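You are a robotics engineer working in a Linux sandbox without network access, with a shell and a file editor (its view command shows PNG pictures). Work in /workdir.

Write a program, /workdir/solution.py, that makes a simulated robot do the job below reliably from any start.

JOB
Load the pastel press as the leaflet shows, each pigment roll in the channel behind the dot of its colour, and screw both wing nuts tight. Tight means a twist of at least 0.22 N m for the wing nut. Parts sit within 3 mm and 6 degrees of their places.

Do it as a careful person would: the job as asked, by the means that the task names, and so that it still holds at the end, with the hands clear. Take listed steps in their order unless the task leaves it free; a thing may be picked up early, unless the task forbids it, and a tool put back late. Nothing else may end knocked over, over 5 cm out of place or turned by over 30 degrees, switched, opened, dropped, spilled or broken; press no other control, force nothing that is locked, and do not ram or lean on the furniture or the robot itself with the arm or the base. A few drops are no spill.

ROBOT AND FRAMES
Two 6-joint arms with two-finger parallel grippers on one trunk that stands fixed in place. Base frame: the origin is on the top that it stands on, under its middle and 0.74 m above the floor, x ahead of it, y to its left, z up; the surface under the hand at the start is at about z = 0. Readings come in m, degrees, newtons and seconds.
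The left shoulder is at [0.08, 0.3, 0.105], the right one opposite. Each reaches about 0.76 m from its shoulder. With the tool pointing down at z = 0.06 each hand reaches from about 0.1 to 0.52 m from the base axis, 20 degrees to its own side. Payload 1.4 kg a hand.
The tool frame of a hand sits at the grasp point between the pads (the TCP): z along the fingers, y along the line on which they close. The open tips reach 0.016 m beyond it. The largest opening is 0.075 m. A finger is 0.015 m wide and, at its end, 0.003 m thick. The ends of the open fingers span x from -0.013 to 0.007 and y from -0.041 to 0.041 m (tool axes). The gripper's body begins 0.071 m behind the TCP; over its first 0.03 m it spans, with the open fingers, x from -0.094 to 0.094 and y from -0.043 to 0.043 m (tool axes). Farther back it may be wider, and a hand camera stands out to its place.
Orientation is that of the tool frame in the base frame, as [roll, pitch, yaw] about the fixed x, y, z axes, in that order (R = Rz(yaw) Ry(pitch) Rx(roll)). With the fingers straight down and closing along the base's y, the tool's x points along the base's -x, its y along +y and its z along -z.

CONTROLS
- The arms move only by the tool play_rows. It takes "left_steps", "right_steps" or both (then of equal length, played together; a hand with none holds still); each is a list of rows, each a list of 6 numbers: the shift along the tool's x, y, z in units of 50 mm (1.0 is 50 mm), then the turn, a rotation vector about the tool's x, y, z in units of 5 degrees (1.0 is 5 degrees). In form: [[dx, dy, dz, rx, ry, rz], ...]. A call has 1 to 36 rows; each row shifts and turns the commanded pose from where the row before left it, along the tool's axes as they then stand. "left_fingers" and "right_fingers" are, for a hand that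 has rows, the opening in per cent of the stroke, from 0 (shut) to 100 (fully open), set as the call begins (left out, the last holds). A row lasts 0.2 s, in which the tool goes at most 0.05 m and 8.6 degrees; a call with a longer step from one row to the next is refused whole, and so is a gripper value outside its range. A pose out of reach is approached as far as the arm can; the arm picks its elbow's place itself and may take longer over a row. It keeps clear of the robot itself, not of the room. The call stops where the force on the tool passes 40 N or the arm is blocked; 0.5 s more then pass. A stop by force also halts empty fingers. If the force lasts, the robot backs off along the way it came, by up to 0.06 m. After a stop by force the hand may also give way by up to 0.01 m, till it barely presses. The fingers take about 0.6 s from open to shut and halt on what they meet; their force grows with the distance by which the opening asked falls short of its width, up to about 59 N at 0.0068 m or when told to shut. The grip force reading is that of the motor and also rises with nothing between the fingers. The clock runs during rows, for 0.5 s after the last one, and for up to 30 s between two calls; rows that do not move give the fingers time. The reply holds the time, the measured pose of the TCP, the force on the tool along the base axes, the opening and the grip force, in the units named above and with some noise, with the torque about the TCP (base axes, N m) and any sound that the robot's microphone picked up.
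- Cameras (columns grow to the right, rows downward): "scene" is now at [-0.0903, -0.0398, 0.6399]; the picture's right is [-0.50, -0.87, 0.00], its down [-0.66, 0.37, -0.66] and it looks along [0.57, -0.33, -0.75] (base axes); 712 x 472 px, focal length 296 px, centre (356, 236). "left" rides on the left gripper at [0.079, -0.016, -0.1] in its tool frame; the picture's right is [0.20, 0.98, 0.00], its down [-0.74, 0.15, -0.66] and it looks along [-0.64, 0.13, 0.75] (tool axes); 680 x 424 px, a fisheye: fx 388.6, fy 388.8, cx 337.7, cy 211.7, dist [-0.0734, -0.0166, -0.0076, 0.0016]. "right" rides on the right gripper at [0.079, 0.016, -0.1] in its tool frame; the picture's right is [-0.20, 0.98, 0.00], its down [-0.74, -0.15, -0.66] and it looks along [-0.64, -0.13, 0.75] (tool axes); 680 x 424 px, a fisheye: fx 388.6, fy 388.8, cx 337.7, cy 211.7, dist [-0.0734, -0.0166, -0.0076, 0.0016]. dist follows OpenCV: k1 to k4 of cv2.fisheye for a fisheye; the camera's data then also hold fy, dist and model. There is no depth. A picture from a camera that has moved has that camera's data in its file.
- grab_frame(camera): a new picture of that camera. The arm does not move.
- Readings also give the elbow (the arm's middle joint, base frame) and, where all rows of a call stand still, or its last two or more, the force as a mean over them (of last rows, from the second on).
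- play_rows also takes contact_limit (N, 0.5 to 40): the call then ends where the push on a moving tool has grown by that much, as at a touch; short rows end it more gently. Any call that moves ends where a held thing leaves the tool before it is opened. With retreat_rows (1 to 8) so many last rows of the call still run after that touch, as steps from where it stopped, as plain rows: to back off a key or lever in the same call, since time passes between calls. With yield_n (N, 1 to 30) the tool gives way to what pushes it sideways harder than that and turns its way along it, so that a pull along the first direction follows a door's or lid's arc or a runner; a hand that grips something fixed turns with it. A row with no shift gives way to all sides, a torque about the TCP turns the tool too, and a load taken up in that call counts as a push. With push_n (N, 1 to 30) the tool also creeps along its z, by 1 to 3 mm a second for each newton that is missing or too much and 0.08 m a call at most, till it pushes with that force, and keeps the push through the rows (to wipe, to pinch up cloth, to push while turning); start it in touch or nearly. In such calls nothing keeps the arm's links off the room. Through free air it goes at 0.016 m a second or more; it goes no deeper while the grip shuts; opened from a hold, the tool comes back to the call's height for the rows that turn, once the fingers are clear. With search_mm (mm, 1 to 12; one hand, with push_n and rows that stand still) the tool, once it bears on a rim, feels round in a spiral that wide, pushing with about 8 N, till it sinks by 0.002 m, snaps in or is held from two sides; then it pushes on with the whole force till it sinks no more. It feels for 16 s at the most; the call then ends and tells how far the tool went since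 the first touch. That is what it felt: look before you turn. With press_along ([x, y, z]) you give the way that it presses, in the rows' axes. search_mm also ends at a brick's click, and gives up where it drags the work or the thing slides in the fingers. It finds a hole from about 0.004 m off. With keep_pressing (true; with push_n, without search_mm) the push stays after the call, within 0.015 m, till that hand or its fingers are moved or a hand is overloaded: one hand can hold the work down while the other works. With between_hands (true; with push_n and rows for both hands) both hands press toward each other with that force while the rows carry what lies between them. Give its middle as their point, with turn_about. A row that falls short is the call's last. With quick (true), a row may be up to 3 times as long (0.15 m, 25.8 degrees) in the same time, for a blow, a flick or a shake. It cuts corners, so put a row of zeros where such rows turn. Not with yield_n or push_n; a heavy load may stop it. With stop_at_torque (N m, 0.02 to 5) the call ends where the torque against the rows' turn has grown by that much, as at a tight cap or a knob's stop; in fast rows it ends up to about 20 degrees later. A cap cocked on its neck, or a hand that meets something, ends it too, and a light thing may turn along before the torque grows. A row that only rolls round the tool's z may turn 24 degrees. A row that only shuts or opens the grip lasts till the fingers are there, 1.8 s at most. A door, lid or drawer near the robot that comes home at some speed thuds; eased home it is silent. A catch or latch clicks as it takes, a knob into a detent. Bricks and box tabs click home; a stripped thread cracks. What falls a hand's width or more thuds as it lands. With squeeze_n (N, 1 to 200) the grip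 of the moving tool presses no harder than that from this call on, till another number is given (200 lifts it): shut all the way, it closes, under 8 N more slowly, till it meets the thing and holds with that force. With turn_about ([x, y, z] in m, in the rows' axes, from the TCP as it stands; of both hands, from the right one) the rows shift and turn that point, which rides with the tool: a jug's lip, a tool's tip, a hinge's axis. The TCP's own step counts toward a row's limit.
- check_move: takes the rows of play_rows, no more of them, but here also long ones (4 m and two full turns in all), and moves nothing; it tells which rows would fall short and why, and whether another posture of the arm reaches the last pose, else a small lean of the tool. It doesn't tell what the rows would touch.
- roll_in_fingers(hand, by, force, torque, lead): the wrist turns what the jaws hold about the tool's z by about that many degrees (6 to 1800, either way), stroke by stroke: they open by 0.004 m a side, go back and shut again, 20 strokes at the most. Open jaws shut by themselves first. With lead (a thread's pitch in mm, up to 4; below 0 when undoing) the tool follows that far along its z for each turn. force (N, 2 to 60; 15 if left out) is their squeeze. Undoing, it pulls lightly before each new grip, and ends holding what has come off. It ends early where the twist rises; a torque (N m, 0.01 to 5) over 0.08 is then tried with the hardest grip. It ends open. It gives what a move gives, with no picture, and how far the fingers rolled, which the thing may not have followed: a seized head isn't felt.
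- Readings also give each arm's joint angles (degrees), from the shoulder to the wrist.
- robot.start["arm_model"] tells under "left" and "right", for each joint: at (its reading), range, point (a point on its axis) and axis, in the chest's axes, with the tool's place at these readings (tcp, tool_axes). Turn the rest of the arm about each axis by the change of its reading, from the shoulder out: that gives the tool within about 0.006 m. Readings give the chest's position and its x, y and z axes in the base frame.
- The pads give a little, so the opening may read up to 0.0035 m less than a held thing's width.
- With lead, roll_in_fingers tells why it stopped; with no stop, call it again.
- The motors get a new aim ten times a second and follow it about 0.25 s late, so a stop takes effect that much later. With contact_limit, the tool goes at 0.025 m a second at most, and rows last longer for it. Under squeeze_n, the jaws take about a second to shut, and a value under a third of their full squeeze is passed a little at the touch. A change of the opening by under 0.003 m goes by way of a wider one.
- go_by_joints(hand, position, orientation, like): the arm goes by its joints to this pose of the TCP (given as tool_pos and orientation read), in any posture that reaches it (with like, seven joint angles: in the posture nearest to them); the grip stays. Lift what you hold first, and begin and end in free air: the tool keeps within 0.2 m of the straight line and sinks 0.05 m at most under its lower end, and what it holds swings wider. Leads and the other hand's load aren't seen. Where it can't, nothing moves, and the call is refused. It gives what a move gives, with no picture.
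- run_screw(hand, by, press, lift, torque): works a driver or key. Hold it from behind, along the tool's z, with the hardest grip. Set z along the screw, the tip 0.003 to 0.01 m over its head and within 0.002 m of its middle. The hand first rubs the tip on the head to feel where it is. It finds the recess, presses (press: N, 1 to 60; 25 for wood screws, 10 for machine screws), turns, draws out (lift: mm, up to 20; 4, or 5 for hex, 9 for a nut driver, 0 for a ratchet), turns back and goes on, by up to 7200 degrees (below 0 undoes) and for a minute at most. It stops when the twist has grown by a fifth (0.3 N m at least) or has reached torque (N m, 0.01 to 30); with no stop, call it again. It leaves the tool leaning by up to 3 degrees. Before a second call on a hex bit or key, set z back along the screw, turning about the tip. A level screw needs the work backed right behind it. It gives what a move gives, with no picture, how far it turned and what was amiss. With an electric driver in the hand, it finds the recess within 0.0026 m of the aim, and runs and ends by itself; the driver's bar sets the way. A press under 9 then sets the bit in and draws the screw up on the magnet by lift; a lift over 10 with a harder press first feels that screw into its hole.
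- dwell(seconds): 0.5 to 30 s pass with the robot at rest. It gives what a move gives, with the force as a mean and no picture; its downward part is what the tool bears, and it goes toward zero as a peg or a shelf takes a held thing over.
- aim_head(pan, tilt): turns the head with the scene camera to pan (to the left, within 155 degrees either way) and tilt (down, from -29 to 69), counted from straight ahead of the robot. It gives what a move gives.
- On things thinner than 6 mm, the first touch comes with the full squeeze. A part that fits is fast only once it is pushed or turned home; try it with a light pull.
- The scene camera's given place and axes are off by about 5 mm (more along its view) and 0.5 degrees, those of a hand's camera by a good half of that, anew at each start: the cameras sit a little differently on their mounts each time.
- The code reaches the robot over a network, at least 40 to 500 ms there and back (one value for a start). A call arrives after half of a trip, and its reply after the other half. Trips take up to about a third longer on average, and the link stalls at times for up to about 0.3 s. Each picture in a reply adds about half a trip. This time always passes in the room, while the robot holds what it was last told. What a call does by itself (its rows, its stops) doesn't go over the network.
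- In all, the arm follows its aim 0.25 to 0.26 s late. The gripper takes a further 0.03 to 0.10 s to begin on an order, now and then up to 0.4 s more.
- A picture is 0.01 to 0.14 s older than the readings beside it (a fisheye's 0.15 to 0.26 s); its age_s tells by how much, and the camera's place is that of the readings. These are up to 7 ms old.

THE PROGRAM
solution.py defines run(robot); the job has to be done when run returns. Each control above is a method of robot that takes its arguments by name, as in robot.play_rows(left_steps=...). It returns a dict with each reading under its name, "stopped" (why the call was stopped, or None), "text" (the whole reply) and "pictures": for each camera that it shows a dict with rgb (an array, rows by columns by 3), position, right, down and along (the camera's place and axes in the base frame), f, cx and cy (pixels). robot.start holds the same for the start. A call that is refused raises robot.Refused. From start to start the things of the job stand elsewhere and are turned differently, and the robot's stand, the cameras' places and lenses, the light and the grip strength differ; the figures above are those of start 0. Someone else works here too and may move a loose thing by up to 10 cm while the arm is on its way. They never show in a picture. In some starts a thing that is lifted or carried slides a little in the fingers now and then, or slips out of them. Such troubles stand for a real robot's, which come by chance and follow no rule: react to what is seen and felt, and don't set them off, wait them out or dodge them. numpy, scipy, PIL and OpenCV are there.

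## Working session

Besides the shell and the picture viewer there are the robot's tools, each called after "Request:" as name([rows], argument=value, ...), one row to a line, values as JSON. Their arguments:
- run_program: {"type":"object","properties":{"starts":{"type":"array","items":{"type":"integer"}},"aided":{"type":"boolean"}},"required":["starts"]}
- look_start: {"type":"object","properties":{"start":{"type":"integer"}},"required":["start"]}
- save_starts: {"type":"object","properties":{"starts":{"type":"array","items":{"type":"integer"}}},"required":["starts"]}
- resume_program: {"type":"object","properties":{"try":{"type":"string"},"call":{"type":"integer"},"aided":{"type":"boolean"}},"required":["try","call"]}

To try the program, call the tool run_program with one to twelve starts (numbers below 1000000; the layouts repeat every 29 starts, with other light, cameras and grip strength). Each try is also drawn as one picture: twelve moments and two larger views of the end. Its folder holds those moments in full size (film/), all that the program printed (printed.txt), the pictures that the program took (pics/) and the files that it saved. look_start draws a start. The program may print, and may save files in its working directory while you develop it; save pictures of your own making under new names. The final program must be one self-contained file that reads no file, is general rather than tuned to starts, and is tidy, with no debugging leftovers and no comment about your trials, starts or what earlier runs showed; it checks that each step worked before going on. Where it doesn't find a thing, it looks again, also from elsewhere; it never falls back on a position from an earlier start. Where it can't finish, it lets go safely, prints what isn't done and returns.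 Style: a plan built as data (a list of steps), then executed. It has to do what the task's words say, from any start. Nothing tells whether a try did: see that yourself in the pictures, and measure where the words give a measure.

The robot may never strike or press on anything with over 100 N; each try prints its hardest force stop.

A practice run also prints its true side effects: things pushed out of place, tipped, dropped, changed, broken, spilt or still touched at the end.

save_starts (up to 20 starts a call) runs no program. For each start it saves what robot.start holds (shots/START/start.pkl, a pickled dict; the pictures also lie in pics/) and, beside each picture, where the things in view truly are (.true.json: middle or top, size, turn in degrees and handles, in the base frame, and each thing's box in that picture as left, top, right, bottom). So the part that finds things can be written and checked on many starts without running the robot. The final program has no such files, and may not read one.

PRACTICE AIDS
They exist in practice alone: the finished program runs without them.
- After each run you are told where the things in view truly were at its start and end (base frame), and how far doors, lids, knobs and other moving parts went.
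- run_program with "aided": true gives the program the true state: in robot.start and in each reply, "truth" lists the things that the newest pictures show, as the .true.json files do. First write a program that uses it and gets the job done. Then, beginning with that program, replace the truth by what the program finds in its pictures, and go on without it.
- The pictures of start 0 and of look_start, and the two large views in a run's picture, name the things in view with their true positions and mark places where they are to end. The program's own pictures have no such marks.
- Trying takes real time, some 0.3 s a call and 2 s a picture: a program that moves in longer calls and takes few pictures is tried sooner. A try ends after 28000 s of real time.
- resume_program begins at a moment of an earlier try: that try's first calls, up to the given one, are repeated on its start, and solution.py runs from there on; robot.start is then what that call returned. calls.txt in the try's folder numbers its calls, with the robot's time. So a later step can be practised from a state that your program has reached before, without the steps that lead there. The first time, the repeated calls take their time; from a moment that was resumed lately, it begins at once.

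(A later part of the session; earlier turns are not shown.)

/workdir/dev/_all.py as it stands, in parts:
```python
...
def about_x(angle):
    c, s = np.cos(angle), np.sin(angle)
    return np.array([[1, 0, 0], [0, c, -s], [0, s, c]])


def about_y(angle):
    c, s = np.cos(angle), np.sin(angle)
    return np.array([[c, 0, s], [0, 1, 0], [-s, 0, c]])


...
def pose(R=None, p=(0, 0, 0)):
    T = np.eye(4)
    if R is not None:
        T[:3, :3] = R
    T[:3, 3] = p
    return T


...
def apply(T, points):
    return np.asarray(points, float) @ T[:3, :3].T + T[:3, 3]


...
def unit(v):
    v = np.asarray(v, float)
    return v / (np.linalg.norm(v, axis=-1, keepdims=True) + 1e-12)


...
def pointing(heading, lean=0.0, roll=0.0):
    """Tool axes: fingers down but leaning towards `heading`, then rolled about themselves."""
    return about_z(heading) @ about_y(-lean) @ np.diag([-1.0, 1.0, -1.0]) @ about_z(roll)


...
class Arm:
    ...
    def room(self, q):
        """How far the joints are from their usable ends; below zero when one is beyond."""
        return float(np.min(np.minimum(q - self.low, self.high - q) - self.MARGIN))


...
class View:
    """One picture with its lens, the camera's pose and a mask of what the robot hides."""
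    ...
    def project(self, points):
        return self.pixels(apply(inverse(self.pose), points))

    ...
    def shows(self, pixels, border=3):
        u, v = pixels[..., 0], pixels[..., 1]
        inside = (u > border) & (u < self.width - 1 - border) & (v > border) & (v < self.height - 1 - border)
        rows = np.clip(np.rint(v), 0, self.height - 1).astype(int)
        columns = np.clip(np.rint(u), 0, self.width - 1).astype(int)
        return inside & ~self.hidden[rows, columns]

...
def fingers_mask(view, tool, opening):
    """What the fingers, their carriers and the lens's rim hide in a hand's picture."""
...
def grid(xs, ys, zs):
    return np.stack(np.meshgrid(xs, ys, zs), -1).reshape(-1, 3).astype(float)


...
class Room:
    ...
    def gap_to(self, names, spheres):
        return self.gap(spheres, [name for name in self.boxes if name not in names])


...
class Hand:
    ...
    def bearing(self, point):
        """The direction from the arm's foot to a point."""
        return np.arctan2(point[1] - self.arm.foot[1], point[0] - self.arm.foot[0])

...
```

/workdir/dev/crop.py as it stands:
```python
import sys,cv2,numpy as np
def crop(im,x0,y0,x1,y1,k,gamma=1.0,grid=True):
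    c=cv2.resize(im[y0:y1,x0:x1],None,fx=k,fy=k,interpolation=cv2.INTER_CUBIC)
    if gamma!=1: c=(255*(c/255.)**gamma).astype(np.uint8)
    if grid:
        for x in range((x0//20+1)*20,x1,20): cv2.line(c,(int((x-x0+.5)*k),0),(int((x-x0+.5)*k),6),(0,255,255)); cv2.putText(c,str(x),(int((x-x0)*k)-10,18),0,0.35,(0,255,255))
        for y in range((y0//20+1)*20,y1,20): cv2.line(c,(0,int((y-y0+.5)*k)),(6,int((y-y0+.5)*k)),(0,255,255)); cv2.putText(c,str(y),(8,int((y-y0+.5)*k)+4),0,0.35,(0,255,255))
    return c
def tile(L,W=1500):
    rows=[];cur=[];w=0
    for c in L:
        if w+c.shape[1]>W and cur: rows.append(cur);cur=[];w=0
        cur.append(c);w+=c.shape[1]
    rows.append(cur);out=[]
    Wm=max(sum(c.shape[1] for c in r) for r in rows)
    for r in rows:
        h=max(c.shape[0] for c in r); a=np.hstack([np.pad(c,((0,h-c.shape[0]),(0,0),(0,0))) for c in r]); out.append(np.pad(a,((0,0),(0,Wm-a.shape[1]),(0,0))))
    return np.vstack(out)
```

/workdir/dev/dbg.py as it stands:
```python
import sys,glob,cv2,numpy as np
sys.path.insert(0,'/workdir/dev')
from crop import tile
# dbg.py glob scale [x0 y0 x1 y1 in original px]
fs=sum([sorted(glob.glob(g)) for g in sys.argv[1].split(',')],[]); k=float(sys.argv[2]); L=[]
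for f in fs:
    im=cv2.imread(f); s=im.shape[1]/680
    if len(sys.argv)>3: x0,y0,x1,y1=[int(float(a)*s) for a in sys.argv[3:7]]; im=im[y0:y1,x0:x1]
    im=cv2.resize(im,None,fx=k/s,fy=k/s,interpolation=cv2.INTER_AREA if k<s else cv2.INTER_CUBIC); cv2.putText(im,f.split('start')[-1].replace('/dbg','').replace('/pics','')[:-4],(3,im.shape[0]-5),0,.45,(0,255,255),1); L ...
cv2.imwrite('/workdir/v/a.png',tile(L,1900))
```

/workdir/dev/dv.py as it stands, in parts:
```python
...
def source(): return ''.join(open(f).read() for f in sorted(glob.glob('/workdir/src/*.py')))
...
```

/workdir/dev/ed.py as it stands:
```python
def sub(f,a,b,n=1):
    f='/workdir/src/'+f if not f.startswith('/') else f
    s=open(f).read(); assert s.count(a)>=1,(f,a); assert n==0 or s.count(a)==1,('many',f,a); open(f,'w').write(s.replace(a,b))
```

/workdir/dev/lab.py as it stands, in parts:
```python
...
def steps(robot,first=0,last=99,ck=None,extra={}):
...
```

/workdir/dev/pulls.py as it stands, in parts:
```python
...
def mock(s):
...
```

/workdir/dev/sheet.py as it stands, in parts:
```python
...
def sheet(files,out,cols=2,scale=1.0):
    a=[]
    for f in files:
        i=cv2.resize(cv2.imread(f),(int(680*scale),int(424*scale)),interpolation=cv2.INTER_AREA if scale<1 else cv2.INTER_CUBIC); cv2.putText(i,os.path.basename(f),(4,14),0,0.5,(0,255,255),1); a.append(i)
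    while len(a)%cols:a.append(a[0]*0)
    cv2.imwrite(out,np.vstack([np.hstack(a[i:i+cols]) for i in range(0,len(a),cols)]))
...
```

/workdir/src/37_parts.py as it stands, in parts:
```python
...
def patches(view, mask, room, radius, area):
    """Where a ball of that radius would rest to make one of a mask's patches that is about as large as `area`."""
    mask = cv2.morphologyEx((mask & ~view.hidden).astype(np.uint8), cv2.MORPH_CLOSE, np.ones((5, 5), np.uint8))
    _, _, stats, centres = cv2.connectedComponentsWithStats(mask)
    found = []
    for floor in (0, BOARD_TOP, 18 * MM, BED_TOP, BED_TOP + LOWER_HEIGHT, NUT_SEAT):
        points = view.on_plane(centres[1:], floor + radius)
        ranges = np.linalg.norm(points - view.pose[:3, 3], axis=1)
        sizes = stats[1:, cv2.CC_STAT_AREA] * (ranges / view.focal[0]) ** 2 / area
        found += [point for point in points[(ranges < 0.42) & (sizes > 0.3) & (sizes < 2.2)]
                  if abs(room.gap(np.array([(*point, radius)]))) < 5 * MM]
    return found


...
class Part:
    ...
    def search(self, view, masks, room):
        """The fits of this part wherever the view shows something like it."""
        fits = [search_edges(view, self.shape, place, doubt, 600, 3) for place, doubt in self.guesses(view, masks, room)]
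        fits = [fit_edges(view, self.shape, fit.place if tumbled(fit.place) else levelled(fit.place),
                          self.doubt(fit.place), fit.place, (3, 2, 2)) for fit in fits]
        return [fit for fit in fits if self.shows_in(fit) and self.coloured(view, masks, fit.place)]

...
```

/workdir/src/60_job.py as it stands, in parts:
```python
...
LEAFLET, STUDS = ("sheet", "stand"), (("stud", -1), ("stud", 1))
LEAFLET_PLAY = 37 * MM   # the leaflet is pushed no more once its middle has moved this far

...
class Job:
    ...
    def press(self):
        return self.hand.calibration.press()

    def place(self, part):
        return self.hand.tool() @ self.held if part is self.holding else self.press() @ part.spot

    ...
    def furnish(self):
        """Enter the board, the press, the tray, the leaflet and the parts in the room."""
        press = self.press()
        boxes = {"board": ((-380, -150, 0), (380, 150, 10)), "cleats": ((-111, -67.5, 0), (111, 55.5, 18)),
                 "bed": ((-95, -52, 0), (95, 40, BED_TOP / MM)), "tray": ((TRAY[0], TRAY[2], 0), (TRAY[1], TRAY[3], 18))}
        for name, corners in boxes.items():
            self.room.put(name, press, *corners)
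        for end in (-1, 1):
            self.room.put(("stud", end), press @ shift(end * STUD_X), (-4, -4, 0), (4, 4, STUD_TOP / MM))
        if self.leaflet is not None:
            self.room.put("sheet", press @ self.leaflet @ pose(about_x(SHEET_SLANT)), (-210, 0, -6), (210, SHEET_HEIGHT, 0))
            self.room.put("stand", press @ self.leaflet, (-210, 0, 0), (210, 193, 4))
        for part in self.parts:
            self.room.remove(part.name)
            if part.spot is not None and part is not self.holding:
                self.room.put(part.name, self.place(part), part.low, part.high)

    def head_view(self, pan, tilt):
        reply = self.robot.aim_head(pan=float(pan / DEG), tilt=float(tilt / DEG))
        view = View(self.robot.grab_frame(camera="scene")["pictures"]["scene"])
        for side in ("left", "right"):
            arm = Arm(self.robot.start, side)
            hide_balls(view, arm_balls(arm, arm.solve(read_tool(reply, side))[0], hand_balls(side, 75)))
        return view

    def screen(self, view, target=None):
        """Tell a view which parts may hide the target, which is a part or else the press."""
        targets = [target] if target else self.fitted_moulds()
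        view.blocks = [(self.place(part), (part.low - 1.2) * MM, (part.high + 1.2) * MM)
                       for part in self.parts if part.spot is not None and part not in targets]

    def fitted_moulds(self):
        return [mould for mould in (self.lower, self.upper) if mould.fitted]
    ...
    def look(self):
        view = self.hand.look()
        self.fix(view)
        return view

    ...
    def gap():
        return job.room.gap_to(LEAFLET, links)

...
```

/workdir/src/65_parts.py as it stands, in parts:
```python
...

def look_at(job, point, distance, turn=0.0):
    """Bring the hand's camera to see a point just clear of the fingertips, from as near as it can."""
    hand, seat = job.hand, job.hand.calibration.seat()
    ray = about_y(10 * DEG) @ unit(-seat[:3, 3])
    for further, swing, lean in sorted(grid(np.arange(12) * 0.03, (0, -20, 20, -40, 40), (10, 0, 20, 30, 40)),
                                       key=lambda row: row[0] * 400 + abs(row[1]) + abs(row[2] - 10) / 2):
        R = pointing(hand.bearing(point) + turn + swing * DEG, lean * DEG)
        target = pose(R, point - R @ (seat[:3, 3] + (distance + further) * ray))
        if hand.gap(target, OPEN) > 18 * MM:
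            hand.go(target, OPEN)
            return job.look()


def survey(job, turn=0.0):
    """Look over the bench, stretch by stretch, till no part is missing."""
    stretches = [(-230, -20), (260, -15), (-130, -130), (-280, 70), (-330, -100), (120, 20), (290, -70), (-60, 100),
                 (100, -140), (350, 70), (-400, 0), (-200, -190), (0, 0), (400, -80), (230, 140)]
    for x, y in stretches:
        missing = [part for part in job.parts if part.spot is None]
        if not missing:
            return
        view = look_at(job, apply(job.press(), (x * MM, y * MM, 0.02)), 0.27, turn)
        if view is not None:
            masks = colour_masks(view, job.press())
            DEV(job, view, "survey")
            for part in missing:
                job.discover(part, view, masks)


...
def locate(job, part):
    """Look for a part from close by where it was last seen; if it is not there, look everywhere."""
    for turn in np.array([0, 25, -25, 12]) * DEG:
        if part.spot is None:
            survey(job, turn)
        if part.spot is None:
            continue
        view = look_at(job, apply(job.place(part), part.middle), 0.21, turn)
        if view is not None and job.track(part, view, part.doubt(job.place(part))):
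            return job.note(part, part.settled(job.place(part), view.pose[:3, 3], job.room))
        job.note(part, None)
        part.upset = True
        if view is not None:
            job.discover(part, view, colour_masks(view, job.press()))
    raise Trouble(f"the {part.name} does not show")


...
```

```bash
cd /workdir; python dev/dbg.py 'runs/045_start228/dbg/002[57]survey.jpg,runs/045_start228/dbg/003*survey.jpg,runs/045_start228/dbg/0095survey.jpg,runs/045_start228/dbg/0150*,runs/045_start228/dbg/015[24]*,runs/045_start228/dbg/0164found*' 0.33; sed -n '/^def search_edges/,/^def /p' src/20_view.py | head -50
```

```text
def search_edges(view, shape, expected, doubt, draws=1500, tries=5):
    """Scatter poses as the covariance allows, close in on the best and fit the most promising."""
    random, root = np.random.default_rng(0), np.linalg.cholesky(doubt)
    rows = shape(apply(inverse(expected), view.pose[:3, 3]) / MM).rows()
    rows = rows[random.permutation(len(rows))[:90]]
    twists = random.normal(size=(draws, 6)) @ root.T
    for tolerance, scatter in ((14, 0.25), (8, 0.1), (5, 0.04)):
        best = twists[np.argsort(-rough_scores(view, rows, expected, twists, tolerance))[:draws // 30]]
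        twists = np.vstack([best, np.repeat(best, 15, 0) + scatter * random.normal(size=(15 * len(best), 6)) @ root.T])
    starts = [np.zeros(6)]
    for draw in twists[np.argsort(-rough_scores(view, rows, expected, twists, 4))]:
        if len(starts) < tries and all(np.linalg.norm(np.linalg.solve(root, draw - s)) > 0.8 for s in starts):
            starts.append(draw)
    return best_fit(fit_edges(view, shape, expected, doubt, expected @ twist(start)) for start in starts)
```

View /workdir/v/a.png

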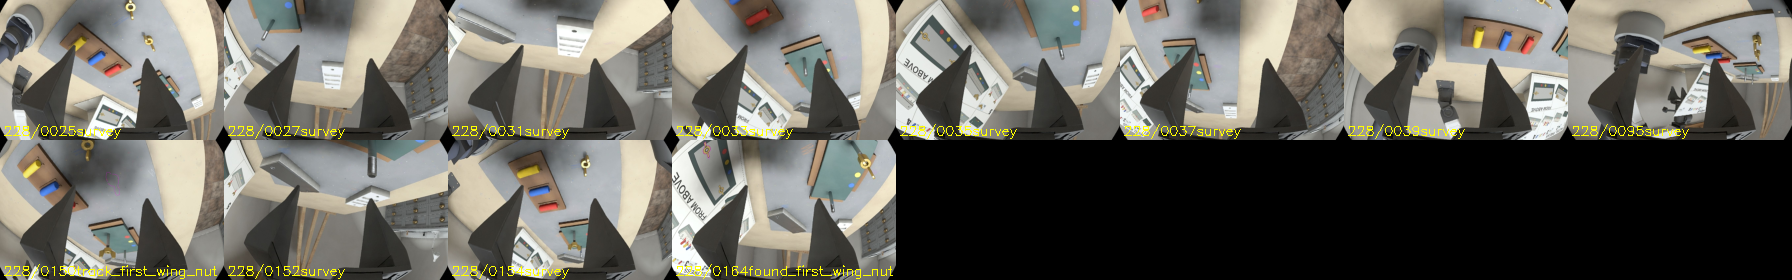

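```bash
cd /workdir; sed -n 1,110p src/20_view.py; grep -n "blocks" src/*.py
```

```text
# -------------------------------------------------------------------------------------- vision

class View:
    """One picture with its lens, the camera's pose and a mask of what the robot hides."""

    def __init__(self, picture):
        self.rgb = np.asarray(picture["rgb"])
        self.height, self.width = self.rgb.shape[:2]
        axes = np.array([picture["right"], picture["down"], picture["along"]]).T
        self.read_pose = pose(squared_up(axes), picture["position"])
        self.pose = self.read_pose
        self.focal = np.array([picture["f"], picture.get("fy", picture["f"])])
        self.centre = np.array([picture["cx"], picture["cy"]])
        self.lens = picture.get("dist")
        self.hidden = np.zeros((self.height, self.width), bool)
        self.blocks = []
        red, green, blue = np.moveaxis(self.rgb.astype(np.float32), 2, 0)
        self.channels = np.dstack([red + green + blue, 4 * (red - green), 1.5 * (red + green) - 3 * blue])

    def _bent(self, angle):
        square, k = angle * angle, self.lens
        return angle * (1 + square * (k[0] + square * (k[1] + square * (k[2] + square * k[3]))))

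    def pixels(self, points):
        """Where points, given in the camera's axes, show in the picture."""
        p = np.asarray(points, float)
        if self.lens is None:
            return p[..., :2] / np.maximum(p[..., 2:], 1e-3) * self.focal + self.centre
        radius = np.hypot(p[..., 0], p[..., 1]) + 1e-12
        angle = np.minimum(np.arctan2(radius, p[..., 2]), 1.25)
        return p[..., :2] * (self._bent(angle) / radius)[..., None] * self.focal + self.centre

    def project(self, points):
        return self.pixels(apply(inverse(self.pose), points))

    def rays(self, pixels):
        """The directions of pixels, in the camera's axes."""
        m = (np.asarray(pixels, float) - self.centre) / self.focal
        if self.lens is None:
            return unit(np.concatenate([m, np.ones_like(m[..., :1])], -1))
        radius, table = np.linalg.norm(m, axis=-1) + 1e-12, np.linspace(0, 1.25, 400)
        angle = np.interp(radius, self._bent(table), table)
        return np.concatenate([m * (np.sin(angle) / radius)[..., None], np.cos(angle)[..., None]], -1)

    def on_plane(self, pixels, height):
        ray = self.rays(pixels) @ self.pose[:3, :3].T
        return self.pose[:3, 3] + ray * (height - self.pose[2, 3]) / np.minimum(ray[..., 2:], -1e-3)

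    def shows(self, pixels, border=3):
        u, v = pixels[..., 0], pixels[..., 1]
        inside = (u > border) & (u < self.width - 1 - border) & (v > border) & (v < self.height - 1 - border)
        rows = np.clip(np.rint(v), 0, self.height - 1).astype(int)
        columns = np.clip(np.rint(u), 0, self.width - 1).astype(int)
        return inside & ~self.hidden[rows, columns]

    def sample(self, pixels, image=None, smooth=cv2.INTER_LINEAR):
        image = self.channels if image is None else image
        grid = np.asarray(pixels, np.float32).reshape(len(pixels), -1, 2)
        found = cv2.remap(image, grid, None, smooth, borderMode=cv2.BORDER_REPLICATE)
        return found.reshape(pixels.shape[:-1] + image.shape[2:])

    def nearest_edges(self, pixels, normals, reach, signs):
        """For each pixel, the offset along its normal of the best edge near it, and its contrast."""
        steps = np.arange(-reach - 1.5, reach + 1.51, 0.5)
        tangents = normals[:, ::-1] * (1, -1)
        grid = (pixels[:, None, None] + steps[:, None, None] * normals[:, None, None]
                + np.array([-1.0, 0.0, 1.0])[:, None] * tangents[:, None, None])
        profile = self.sample(grid, smooth=cv2.INTER_CUBIC).mean(2)
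        profile /= (profile[..., 0].mean(1) + 30)[:, None, None]
        slope, steps = (profile[:, 4:] - profile[:, :-4]) / 2, steps[2:-2]
        signed = np.maximum(np.einsum("nsc,nc->ns", slope, signs), 0)
        size = np.where(signs.any(1)[:, None], signed, np.linalg.norm(slope, axis=2))
        peaks = (size[:, 1:-1] > size[:, :-2]) & (size[:, 1:-1] >= size[:, 2:])
        merit = np.sqrt(size[:, 1:-1]) * peaks * np.exp(-2 * (steps[1:-1] / reach) ** 2)
        n, k = np.arange(len(pixels)), merit.argmax(1) + 1
        before, top, after = size[n, k - 1], size[n, k], size[n, k + 1]
        nudge = np.clip((before - after) / np.minimum(before - 2 * top + after, -1e-9), -1, 1)
        return steps[k] + nudge / 4, top * (merit.max(1) > 0)

    @cached_property
    def edge_distances(self):
        """For each of eight directions, every pixel's distance from an edge that runs that way."""
        soft = cv2.GaussianBlur(self.channels, (0, 0), 1.0)
        light = soft[..., :1] + 30
        dx, dy = (cv2.Sobel(soft, cv2.CV_32F, *order, scale=0.125) / light for order in ((1, 0), (0, 1)))
        angle = np.arctan2(2 * (dx * dy).sum(2), (dx * dx - dy * dy).sum(2)) / 2
        size = np.sqrt((dx * dx + dy * dy).sum(2)) * 1000
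        edges = cv2.Canny((size * np.cos(angle)).astype(np.int16), (size * np.sin(angle)).astype(np.int16),
                          15, 35, L2gradient=True) > 0
        near = [edges & ~self.hidden & (np.abs(wrap(angle - k * np.pi / 8, np.pi)) < 20 * DEG) for k in range(8)]
        return np.dstack([cv2.distanceTransform((~m).astype(np.uint8), cv2.DIST_L2, 3) for m in near])


class Outline:
    """Points on the edges of a thing, in mm and in its own axes, as seen from one place.

    `inside` gives the colour change expected on stepping across an edge to its left as seen from
    the camera, in the view's three channels; without it any change will do.
    """

    def __init__(self):
        self.parts = []

    def add(self, points, tangents, keep=True, inside=(0, 0, 0)):
        points = np.asarray(points, float)
        rows = np.hstack([points * MM, np.broadcast_to(unit(tangents), points.shape),
                          np.broadcast_to(unit(inside), points.shape)])
        self.parts.append(rows[np.broadcast_to(keep, len(points))])

    def line(self, a, b, step=4.0, **options):
src/20_view.py:16:        self.blocks = []
src/20_view.py:194:    for frame, low, high in view.blocks:
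src/60_job.py:89:        view.blocks = [(self.place(part), (part.low - 1.2) * MM, (part.high + 1.2) * MM)
```

```bash
cd /workdir; PYTHONPATH=dev python - <<'E'
from ed import sub
sub('65_parts.py','''def look_at(job, point, distance, turn=0.0):
    """Bring the hand's camera to see a point just clear of the fingertips, from as near as it can."""
    hand, seat = job.hand, job.hand.calibration.seat()
    ray = about_y(10 * DEG) @ unit(-seat[:3, 3])
    for further, swing, lean in sorted(grid(np.arange(12) * 0.03, (0, -20, 20, -40, 40), (10, 0, 20, 30, 40)),
                                       key=lambda row: row[0] * 400 + abs(row[1]) + abs(row[2] - 10) / 2):
        R = pointing(hand.bearing(point) + turn + swing * DEG, lean * DEG)
        target = pose(R, point - R @ (seat[:3, 3] + (distance + further) * ray))
        if hand.gap(target, OPEN) > 18 * MM:
            hand.go(target, OPEN)
            return job.look()
''','''def viewpoint(hand, point, distance, turn):
    """A tool pose from which the camera sees a point clear of the fingertips, from as near as it can."""
    eye = hand.calibration.seat()[:3, 3]
    options = grid(np.arange(12) * 0.03, (0, -20, 20, -40, 40, -65, 65, -90, 90), (10, 0, -10, 20, 30, 40))
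    for further, swing, lean in sorted(options, key=lambda row: row[0] * 400 + abs(row[1]) + abs(row[2] - 10) / 2):
        for higher in (10, 22):
            R = pointing(hand.bearing(point) + turn + swing * DEG, lean * DEG)
            target = pose(R, point - R @ (eye - (distance + further) * about_y(higher * DEG) @ unit(eye)))
            if hand.gap(target, OPEN) > 18 * MM:
                return target


def look_at(job, point, distance, turn=0.0):
    target = viewpoint(job.hand, point, distance, turn)
    if target is not None:
        job.hand.go(target, OPEN)
        return job.look()
''')
sub('60_job.py','''                       for part in self.parts if part.spot is not None and part not in targets]
''','''                       for part in self.parts if part.spot is not None and part not in targets]
        view.blocks.append((self.sheet(), SHEET_BOX[0] * MM, SHEET_BOX[1] * MM))
''')
sub('60_job.py','''self.room.put("sheet", press @ self.leaflet @ pose(about_x(SHEET_SLANT)), (-210, 0, -6), (210, SHEET_HEIGHT, 0))''','''self.room.put("sheet", self.sheet(), *SHEET_BOX)''')
sub('60_job.py','''    def place(self, part):''','''    def sheet(self):
        return self.press() @ self.leaflet @ pose(about_x(SHEET_SLANT))

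    def place(self, part):''')
sub('60_job.py','''LEAFLET_PLAY =''','''SHEET_BOX = np.array([(-210, 0, -6), (210, SHEET_HEIGHT, 0)])
LEAFLET_PLAY =''')
sub('37_parts.py','abs(room.gap(np.array([(*point, radius)]))) < 5 * MM','abs(room.gap(np.array([(*point, radius)]), ("sheet", "mast"))) < 5 * MM')
E
cat > dev/cover.py <<'E'
from pulls import *
dv.DEV=lambda *a,**k:None
import inspect
ST=eval(re.search(r'stretches = (\[.*?\])\n',dv.source(),re.S).group(1))
ims=[]
for s in (0,1,3,9,16):
    job=mock(s); hand=job.hand; P=job.press(); t0=time.time()
    G=grid(np.arange(-460,461,20),np.arange(-220,221,20),20)*MM; W=apply(P,G); first=np.full(len(G),-1); cnt=np.zeros(len(G),int)
    def sees(T,W,rng=.40):
        v=View(job.robot.start['pictures'][hand.side]); v.pose=T@hand.calibration.seat(); v.hidden=fingers_mask(v,T,OPEN)
        ok=np.linalg.norm(W-v.pose[:3,3],axis=1)<rng
        for d in grid((-.018,.018),(-.018,.018),0): ok&=v.shows(v.project(W+d))
        return ok
    miss=[]
    for k,(x,y) in enumerate(ST):
        T=viewpoint(hand,apply(P,(x*MM,y*MM,.02)),.27,0)
        if T is None: miss.append(k); continue
        ok=sees(T,W); first[ok&(first<0)]=k; cnt+=ok
    im=np.full((23*12+20,47*12+12,3),255,np.uint8)
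    for g,w,f,c in zip(G,W,first,cnt):
        u,v=int(g[0]/MM/20+23)*12+6,int(11-g[1]/MM/20)*12+14
        free=job.room.gap_to(LEAFLET+('mast',),np.array([(*w,.02)]))>0 and np.linalg.norm(w[:2]-hand.arm.foot)>.09
        if not free: continue
        close=viewpoint(hand,w,.21,0) if (round(g[0]/MM)+460)%60==0 and (round(g[1]/MM)+220)%60==0 else 1
        if close is None: cv2.rectangle(im,(u-6,v-6),(u+6,v+6),(255,0,0),2)
        if f<0: cv2.circle(im,(u,v),4,(0,0,255),-1)
        else: cv2.putText(im,'%x'%f,(u-4,v+4),0,.35,(0,140,0) if c>1 else (0,120,255),1)
    cv2.rectangle(im,(int((-380/20+23)*12+6),int((11-7.5)*12+14)),(int((380/20+23)*12+6),int((11+7.5)*12+14)),(0,0,0),1)
    cv2.putText(im,f'{s} missing {miss}',(2,10),0,.4,(0,0,0),1); ims.append(im); print(s,time.time()-t0)
cv2.imwrite('../v/a.png',tile(ims,1800))
E
cd dev; python cover.py
```

```text
0 5.531204462051392
1 2.2082748413085938
3 5.809077739715576
9 9.914068222045898
16 5.373844146728516
```

View /workdir/v/a.png

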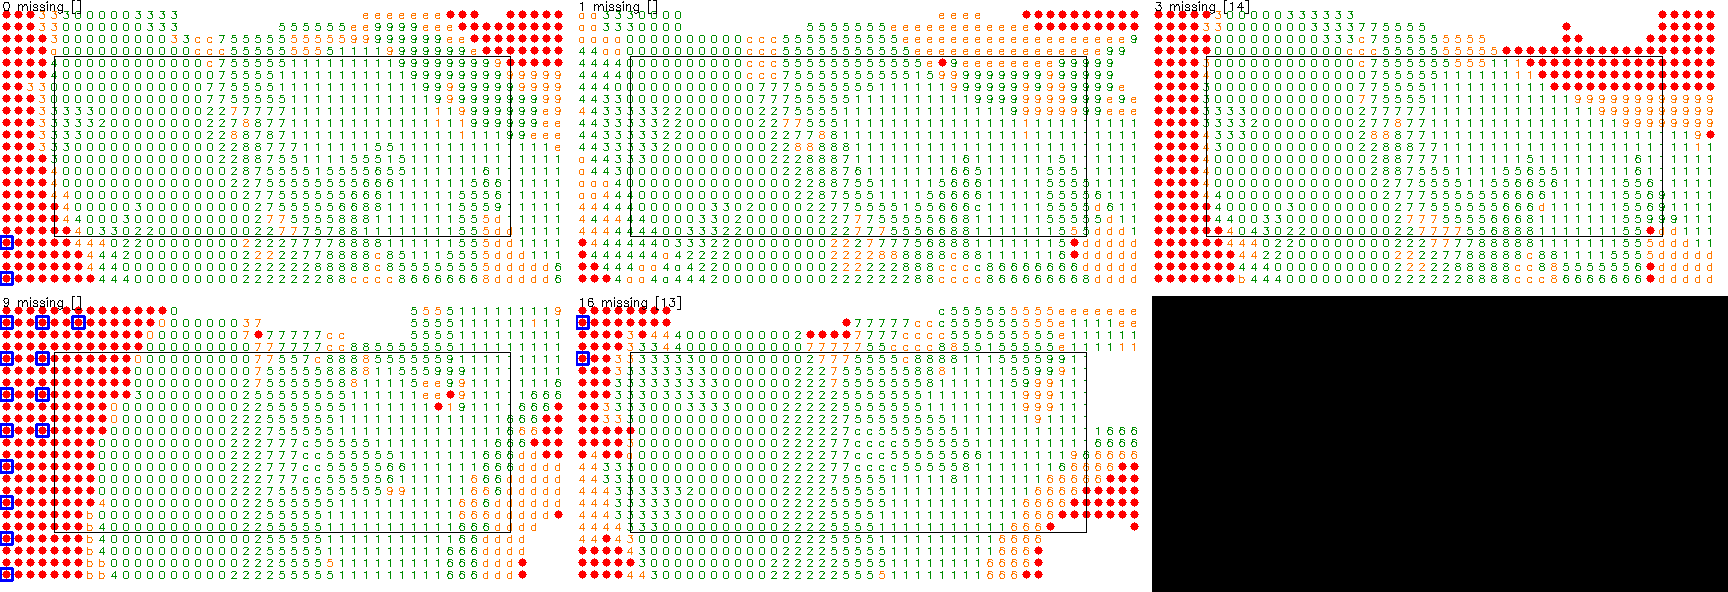

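```bash
cd /workdir; PYTHONPATH=dev python - <<'E'
from ed import sub
sub('65_parts.py','''def survey(job, turn=0.0):
    """Look over the bench, stretch by stretch, till no part is missing."""
    stretches = [(-230, -20), (260, -15), (-130, -130), (-280, 70), (-330, -100), (120, 20), (290, -70), (-60, 100),
                 (100, -140), (350, 70), (-400, 0), (-200, -190), (0, 0), (400, -80), (230, 140)]
    for x, y in stretches:
''','''def survey(job, turn=0.0, near=None):
    """Look over the bench, stretch by stretch, till no part is missing; the stretches `near` a spot first."""
    stretches = [(-230, -20), (260, -15), (290, -70), (-130, -130), (-280, 70), (-330, -100), (120, 20), (-60, 100),
                 (100, -140), (350, 70), (-400, 0), (-200, -190), (0, 0), (400, -80), (230, 140)]
    if near is not None:
        stretches.sort(key=lambda stretch: np.linalg.norm(stretch - near[:2, 3] / MM))
    for x, y in stretches:
''')
sub('65_parts.py','''    for turn in np.array([0, 25, -25, 12]) * DEG:
        if part.spot is None:
            survey(job, turn)
''','''    last_seen = part.spot
    for turn in np.array([0, 25, -25, 12]) * DEG:
        if part.spot is None:
            survey(job, turn, last_seen)
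''')
E
rm -rf dev/src_046; cp -r src dev/src_046
cat > solution.py <<'E'
import sys; sys.path.insert(0,'/workdir/dev')
from lab import *
@guarded
def run(robot): steps(robot)
E
```

```text
(no output)
```

Request:
run_program(starts=[241,256,243,245,247,248,251,257,260,238,254,237], aided=true)

```text
start 241: the program ran to its end; ended at 2364 s after 890 calls; force stops 0; side effects: none; picture: runs/046_start241/film.png
truly, at the start (base frame, m): lower mould middle [0.689, 0.258, 0.017], turned -147.0 degrees; steel-backed upper mould middle [0.752, 0.02, 0.02], turned 149.0 degrees; blue pigment roll middle [0.29, 0.052, 0.026], turned 180.0 degrees; yellow pigment roll middle [0.235, 0.052, 0.026], turned 180.0 degrees; red pigment roll middle [0.345, 0.052, 0.026], turned 180.0 degrees; wing nut middle [0.33, 0.167, 0.023], turned 180.0 degrees; wing nut middle [0.245, 0.167, 0.023], turned 180.0 degrees; leaflet middle [0.556, -0.219, 0.133], turned 172.0 degrees; press bed middle [0.55, 0.093, 0.042], turned 180.0 degrees; press work board middle [0.55, 0.087, 0.011], turned 180.0 degrees
truly, at the end (base frame, m): lower mould middle [0.55, 0.087, 0.033], turned 179.0 degrees; steel-backed upper mould middle [0.55, 0.087, 0.052], turned 180.0 degrees; wing nut middle [0.619, 0.086, 0.074], turned 111.0 degrees; wing nut middle [0.483, 0.088, 0.074], turned 128.0 degrees; leaflet middle [0.556, -0.219, 0.133], turned 172.0 degrees; press bed middle [0.551, 0.093, 0.042], turned 179.0 degrees; press work board middle [0.551, 0.087, 0.011], turned 180.0 degrees
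done, cpu 135

start 256: the program ran to its end; ended at 2122 s after 831 calls; force stops 0; side effects: none; picture: runs/046_start256/film.png
truly, at the start (base frame, m): lower mould middle [0.696, 0.199, 0.019], turned -12.0 degrees; steel-backed upper mould middle [0.754, 0.048, 0.02], turned 11.0 degrees; blue pigment roll middle [0.29, 0.052, 0.026], turned 180.0 degrees; yellow pigment roll middle [0.235, 0.052, 0.026], turned 180.0 degrees; red pigment roll middle [0.345, 0.052, 0.026], turned 180.0 degrees; wing nut middle [0.33, 0.167, 0.023], turned -180.0 degrees; wing nut middle [0.232, 0.177, 0.023], turned 113.0 degrees; press bed middle [0.55, 0.093, 0.042], turned -180.0 degrees; press work board middle [0.55, 0.087, 0.011], turned -180.0 degrees; leaflet middle [0.563, -0.215, 0.133], turned -173.0 degrees
truly, at the end (base frame, m): lower mould middle [0.551, 0.088, 0.033], turned 0.0 degrees; steel-backed upper mould middle [0.551, 0.088, 0.052], turned 0.0 degrees; wing nut middle [0.619, 0.087, 0.074], turned 124.0 degrees; wing nut middle [0.483, 0.088, 0.074], turned 124.0 degrees; press bed middle [0.551, 0.093, 0.042], turned 180.0 degrees; press work board middle [0.551, 0.087, 0.011], turned 180.0 degrees; leaflet middle [0.563, -0.215, 0.133], turned -173.0 degrees
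set the upper mould on the studs: stopped in row 12 (left hand): the held thing left the tool
done, cpu 132

start 243: the program ran to its end; ended at 2338 s after 904 calls; force stops 0; side effects: none; picture: runs/046_start243/film.png
truly, at the start (base frame, m): lower mould middle [0.746, 0.255, 0.017], turned 156.0 degrees; steel-backed upper mould middle [0.797, 0.084, 0.02], turned -55.0 degrees; blue pigment roll middle [0.29, 0.052, 0.026], turned 180.0 degrees; yellow pigment roll middle [0.235, 0.052, 0.026], turned 180.0 degrees; red pigment roll middle [0.345, 0.052, 0.026], turned 180.0 degrees; wing nut middle [0.328, 0.158, 0.023], turned 111.0 degrees; wing nut middle [0.245, 0.167, 0.023], turned 180.0 degrees; leaflet middle [0.629, -0.221, 0.133], turned 169.0 degrees; press bed middle [0.55, 0.093, 0.042], turned 180.0 degrees; press work board middle [0.55, 0.087, 0.011], turned 180.0 degrees
truly, at the end (base frame, m): lower mould middle [0.551, 0.088, 0.033], turned 179.0 degrees; steel-backed upper mould middle [0.551, 0.087, 0.052], turned -1.0 degrees; wing nut middle [0.618, 0.087, 0.074], turned 108.0 degrees; wing nut middle [0.482, 0.088, 0.074], turned 124.0 degrees; press bed middle [0.55, 0.093, 0.042], turned 179.0 degrees; press work board middle [0.55, 0.087, 0.011], turned 180.0 degrees; leaflet middle [0.629, -0.221, 0.133], turned 169.0 degrees
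lay the first roll: the fingers did not close on the red roll
set the upper mould on the studs: the upper mould is not where it was seen
set the upper mould on the studs: the upper mould is not where it was seen
set the upper mould on the studs: the upper mould is not where it was seen
set the upper mould on the studs: the upper mould has turned in the fingers
done, cpu 260

start 245: the program ran to its end; ended at 1435 s after 524 calls; force stops 0; side effects: none; picture: runs/046_start245/film.png
truly, at the start (base frame, m): lower mould middle [0.645, -0.492, 0.019], turned 112.0 degrees; steel-backed upper mould middle [0.734, -0.618, 0.02], turned 52.0 degrees; blue pigment roll middle [0.313, -0.168, 0.026], turned 135.0 degrees; yellow pigment roll middle [0.274, -0.129, 0.026], turned 135.0 degrees; red pigment roll middle [0.374, -0.295, 0.018], turned 116.0 degrees; wing nut middle [0.422, -0.115, 0.023], turned 135.0 degrees; wing nut middle [0.375, -0.069, 0.023], turned -81.0 degrees; press work board middle [0.521, -0.327, 0.011], turned 135.0 degrees; press bed middle [0.525, -0.323, 0.042], turned 135.0 degrees; leaflet middle [0.286, -0.531, 0.133], turned 136.0 degrees
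truly, at the end (base frame, m): lower mould middle [0.521, -0.328, 0.033], turned 134.0 degrees; steel-backed upper mould middle [0.521, -0.327, 0.052], turned -45.0 degrees; wing nut middle [0.568, -0.376, 0.074], turned 145.0 degrees; wing nut middle [0.473, -0.278, 0.074], turned 144.0 degrees; press bed middle [0.525, -0.323, 0.042], turned 134.0 degrees; press work board middle [0.521, -0.327, 0.011], turned 135.0 degrees; leaflet middle [0.277, -0.544, 0.133], turned 140.0 degrees
set the upper mould on the studs: stopped in row 18 (right hand): the arm was blocked (hand on something outside)
set the upper mould on the studs: stopped in row 12 (right hand): the arm was blocked (hand on something outside)
done, cpu 91

start 247: the program ran to its end; ended at 516 s after 228 calls; force stops 0; side effects: none; picture: runs/046_start247/film.png
truly, at the start (base frame, m): lower mould middle [0.761, -0.409, 0.019], turned 74.0 degrees; steel-backed upper mould middle [0.61, -0.61, 0.02], turned -132.0 degrees; blue pigment roll middle [0.313, -0.168, 0.026], turned 135.0 degrees; yellow pigment roll middle [0.274, -0.129, 0.026], turned 135.0 degrees; red pigment roll middle [0.347, -0.171, 0.026], turned -138.0 degrees; wing nut middle [0.426, -0.094, 0.023], turned -26.0 degrees; wing nut middle [0.362, -0.055, 0.023], turned 135.0 degrees; press work board middle [0.521, -0.327, 0.011], turned 135.0 degrees; press bed middle [0.525, -0.323, 0.042], turned 135.0 degrees; leaflet middle [0.277, -0.504, 0.133], turned 131.0 degrees
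truly, at the end (base frame, m): lower mould middle [0.521, -0.328, 0.033], turned -45.0 degrees; steel-backed upper mould middle [0.598, -0.624, 0.019], turned -169.0 degrees; blue pigment roll middle [0.546, -0.352, 0.042], turned 135.0 degrees; yellow pigment roll middle [0.522, -0.327, 0.042], turned 135.0 degrees; red pigment roll middle [0.498, -0.303, 0.042], turned 135.0 degrees; wing nut middle [0.426, -0.094, 0.023], turned -26.0 degrees; wing nut middle [0.362, -0.055, 0.023], turned 135.0 degrees; leaflet middle [0.248, -0.538, 0.133], turned 142.0 degrees; press bed middle [0.525, -0.323, 0.042], turned 135.0 degrees; press work board middle [0.521, -0.327, 0.011], turned 135.0 degrees
set the upper mould on the studs: there is no clear way for the arm
set the upper mould on the studs: there is no clear way for the arm
set the upper mould on the studs: there is no clear way for the arm
set the upper mould on the studs: there is no clear way for the arm
set the upper mould on the studs: there is no clear way for the arm
NOT DONE 10 set the upper mould on the studs

start 248: the program ran to its end; ended at 1466 s after 539 calls; force stops 0; side effects: none; picture: runs/046_start248/film.png
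truly, at the start (base frame, m): lower mould middle [0.803, 0.146, 0.019], turned -108.0 degrees; steel-backed upper mould middle [0.682, 0.032, 0.02], turned -82.0 degrees; blue pigment roll middle [0.19, 0.052, 0.026], turned 180.0 degrees; yellow pigment roll middle [0.135, 0.052, 0.026], turned 180.0 degrees; red pigment roll middle [0.245, 0.052, 0.026], turned 180.0 degrees; wing nut middle [0.22, 0.152, 0.023], turned 15.0 degrees; wing nut middle [0.139, 0.148, 0.023], turned -82.0 degrees; press bed middle [0.45, 0.093, 0.042], turned -180.0 degrees; press work board middle [0.45, 0.087, 0.011], turned -180.0 degrees; leaflet middle [0.542, -0.217, 0.133], turned -176.0 degrees
truly, at the end (base frame, m): lower mould middle [0.45, 0.088, 0.033], turned -1.0 degrees; steel-backed upper mould middle [0.45, 0.087, 0.052], turned -1.0 degrees; wing nut middle [0.518, 0.087, 0.074], turned -57.0 degrees; wing nut middle [0.382, 0.088, 0.074], turned -6.0 degrees; press bed middle [0.45, 0.093, 0.042], turned 179.0 degrees; press work board middle [0.45, 0.087, 0.011], turned 180.0 degrees; leaflet middle [0.542, -0.217, 0.133], turned -176.0 degrees
done, cpu 81

start 251: the program ran to its end; ended at 1525 s after 520 calls; force stops 0; side effects: none; picture: runs/046_start251/film.png
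truly, at the start (base frame, m): lower mould middle [0.723, 0.232, 0.019], turned 135.0 degrees; steel-backed upper mould middle [0.698, -0.031, 0.02], turned 13.0 degrees; blue pigment roll middle [0.19, 0.063, 0.026], turned 180.0 degrees; yellow pigment roll middle [0.135, 0.067, 0.026], turned 180.0 degrees; red pigment roll middle [0.244, 0.059, 0.026], turned -180.0 degrees; wing nut middle [0.23, 0.167, 0.023], turned 180.0 degrees; wing nut middle [0.145, 0.167, 0.023], turned 180.0 degrees; press bed middle [0.45, 0.093, 0.042], turned 180.0 degrees; press work board middle [0.45, 0.087, 0.011], turned 180.0 degrees; leaflet middle [0.254, -0.111, 0.14], turned 174.0 degrees
truly, at the end (base frame, m): lower mould middle [0.45, 0.088, 0.033], turned 179.0 degrees; steel-backed upper mould middle [0.449, 0.087, 0.052], turned -1.0 degrees; wing nut middle [0.518, 0.087, 0.074], turned 138.0 degrees; wing nut middle [0.382, 0.088, 0.074], turned 112.0 degrees; leaflet middle [0.256, -0.149, 0.138], turned -179.0 degrees; press bed middle [0.45, 0.093, 0.042], turned 179.0 degrees; press work board middle [0.45, 0.087, 0.011], turned 180.0 degrees
set the upper mould on the studs: stopped in row 12 (left hand): the arm was blocked (hand on something outside)
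done, cpu 65

start 257: the program ran to its end; ended at 1275 s after 454 calls; force stops 0; side effects: none; picture: runs/046_start257/film.png
truly, at the start (base frame, m): lower mould middle [0.753, 0.208, 0.019], turned -179.0 degrees; steel-backed upper mould middle [0.708, 0.008, 0.02], turned 35.0 degrees; blue pigment roll middle [0.19, 0.052, 0.026], turned 180.0 degrees; yellow pigment roll middle [0.135, 0.052, 0.026], turned 180.0 degrees; red pigment roll middle [0.245, 0.052, 0.026], turned 180.0 degrees; wing nut middle [0.23, 0.167, 0.023], turned -180.0 degrees; wing nut middle [0.144, 0.184, 0.023], turned 148.0 degrees; leaflet middle [0.554, -0.202, 0.133], turned 176.0 degrees; press bed middle [0.45, 0.093, 0.042], turned -180.0 degrees; press work board middle [0.45, 0.087, 0.011], turned -180.0 degrees
truly, at the end (base frame, m): lower mould middle [0.451, 0.088, 0.033], turned 179.0 degrees; steel-backed upper mould middle [0.451, 0.087, 0.052], turned -1.0 degrees; wing nut middle [0.518, 0.086, 0.074], turned 113.0 degrees; wing nut middle [0.382, 0.088, 0.074], turned -63.0 degrees; leaflet middle [0.554, -0.202, 0.133], turned 176.0 degrees; press bed middle [0.45, 0.093, 0.042], turned 179.0 degrees; press work board middle [0.45, 0.087, 0.011], turned 180.0 degrees
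lay the first roll: the fingers did not close on the red roll
set the upper mould on the studs: stopped in row 18 (left hand): the arm was blocked (hand on something outside)
done, cpu 65

start 260: the program ran to its end; ended at 1255 s after 445 calls; force stops 0; side effects: none; picture: runs/046_start260/film.png
truly, at the start (base frame, m): lower mould middle [0.697, 0.179, 0.019], turned 167.0 degrees; steel-backed upper mould middle [0.696, -0.004, 0.02], turned 9.0 degrees; blue pigment roll middle [0.19, 0.052, 0.026], turned -180.0 degrees; yellow pigment roll middle [0.135, 0.052, 0.026], turned -180.0 degrees; red pigment roll middle [0.245, 0.052, 0.026], turned -180.0 degrees; wing nut middle [0.23, 0.167, 0.023], turned -180.0 degrees; wing nut middle [0.134, 0.184, 0.023], turned 153.0 degrees; leaflet middle [0.523, -0.214, 0.133], turned 172.0 degrees; press bed middle [0.45, 0.093, 0.042], turned -180.0 degrees; press work board middle [0.45, 0.087, 0.011], turned -180.0 degrees
truly, at the end (base frame, m): lower mould middle [0.451, 0.087, 0.033], turned 179.0 degrees; steel-backed upper mould middle [0.451, 0.087, 0.052], turned -1.0 degrees; wing nut middle [0.518, 0.086, 0.074], turned 140.0 degrees; wing nut middle [0.382, 0.088, 0.074], turned 117.0 degrees; leaflet middle [0.523, -0.214, 0.133], turned 172.0 degrees; press bed middle [0.45, 0.093, 0.042], turned 179.0 degrees; press work board middle [0.45, 0.087, 0.011], turned 180.0 degrees
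done, cpu 63

start 238: the program ran to its end; ended at 931 s after 351 calls; force stops 1, the hardest at 46 N; side effects: none; picture: runs/046_start238/film.png
truly, at the start (base frame, m): lower mould middle [0.767, -0.455, 0.019], turned -83.0 degrees; steel-backed upper mould middle [0.552, -0.519, 0.02], turned 159.0 degrees; blue pigment roll middle [0.242, -0.168, 0.026], turned 135.0 degrees; yellow pigment roll middle [0.203, -0.129, 0.026], turned 135.0 degrees; red pigment roll middle [0.281, -0.207, 0.026], turned 135.0 degrees; wing nut middle [0.351, -0.115, 0.023], turned 135.0 degrees; wing nut middle [0.29, -0.035, 0.023], turned -29.0 degrees; press bed middle [0.455, -0.323, 0.042], turned 135.0 degrees; press work board middle [0.45, -0.327, 0.011], turned 135.0 degrees; leaflet middle [0.242, -0.561, 0.133], turned 138.0 degrees
truly, at the end (base frame, m): lower mould middle [0.451, -0.328, 0.033], turned -45.0 degrees; steel-backed upper mould middle [0.451, -0.328, 0.052], turned 135.0 degrees; wing nut middle [0.351, -0.115, 0.023], turned 135.0 degrees; wing nut middle [0.498, -0.376, 0.076], turned 101.0 degrees; press work board middle [0.45, -0.327, 0.011], turned 135.0 degrees; press bed middle [0.454, -0.323, 0.042], turned 135.0 degrees
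set the lower mould on the studs: the lower mould is not where it was seen
set the lower mould on the studs: stopped in row 9 (right hand): the held thing left the tool
screw the far wing nut tight: the first wing nut binds before it is down
screw the far wing nut tight: the first wing nut does not show on its stud
screw the far wing nut tight: stopped in row 6 (right hand): the force on the tool passed its limit at 46 N (the readings are from after the stop)
screw the far wing nut tight: the first wing nut is not where it was seen
screw the far wing nut tight: the first wing nut is not where it was seen
NOT DONE 11 screw the far wing nut tight

start 254: the program ran to its end; ended at 1088 s after 354 calls; force stops 0; side effects: none; picture: runs/046_start254/film.png
truly, at the start (base frame, m): lower mould middle [0.618, -0.214, 0.019], turned -40.0 degrees; steel-backed upper mould middle [0.58, -0.518, 0.02], turned 139.0 degrees; blue pigment roll middle [0.242, -0.098, 0.026], turned 135.0 degrees; yellow pigment roll middle [0.203, -0.059, 0.026], turned 135.0 degrees; red pigment roll middle [0.281, -0.136, 0.026], turned 135.0 degrees; wing nut middle [0.351, -0.045, 0.023], turned 135.0 degrees; wing nut middle [0.291, 0.016, 0.023], turned 135.0 degrees; leaflet middle [0.281, -0.492, 0.133], turned 129.0 degrees
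truly, at the end (base frame, m): lower mould middle [0.45, -0.257, 0.033], turned -45.0 degrees; steel-backed upper mould middle [0.451, -0.256, 0.052], turned 134.0 degrees; wing nut middle [0.403, -0.208, 0.074], turned -124.0 degrees; wing nut middle [0.498, -0.305, 0.074], turned -21.0 degrees; press bed middle [0.455, -0.252, 0.042], turned 134.0 degrees; press work board middle [0.45, -0.257, 0.011], turned 135.0 degrees; leaflet middle [0.257, -0.523, 0.133], turned 138.0 degrees
done, cpu 53

start 237: the program ran to its end; ended at 1160 s after 421 calls; force stops 0; side effects: none; picture: runs/046_start237/film.png
truly, at the start (base frame, m): lower mould middle [0.771, -0.375, 0.019], turned -57.0 degrees; steel-backed upper mould middle [0.598, -0.501, 0.02], turned 25.0 degrees; blue pigment roll middle [0.242, -0.098, 0.026], turned 135.0 degrees; yellow pigment roll middle [0.203, -0.059, 0.026], turned 135.0 degrees; red pigment roll middle [0.281, -0.136, 0.026], turned 135.0 degrees; wing nut middle [0.337, -0.045, 0.023], turned 153.0 degrees; wing nut middle [0.274, 0.011, 0.023], turned -84.0 degrees; press bed middle [0.455, -0.252, 0.042], turned 135.0 degrees; press work board middle [0.45, -0.257, 0.011], turned 135.0 degrees; leaflet middle [0.275, -0.504, 0.133], turned 128.0 degrees
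truly, at the end (base frame, m): lower mould middle [0.45, -0.256, 0.033], turned -45.0 degrees; steel-backed upper mould middle [0.45, -0.256, 0.052], turned -46.0 degrees; wing nut middle [0.403, -0.208, 0.074], turned -176.0 degrees; wing nut middle [0.498, -0.305, 0.074], turned 147.0 degrees; press bed middle [0.455, -0.252, 0.042], turned 134.0 degrees; press work board middle [0.45, -0.257, 0.011], turned 135.0 degrees; leaflet middle [0.245, -0.537, 0.133], turned 138.0 degrees
done, cpu 57
```

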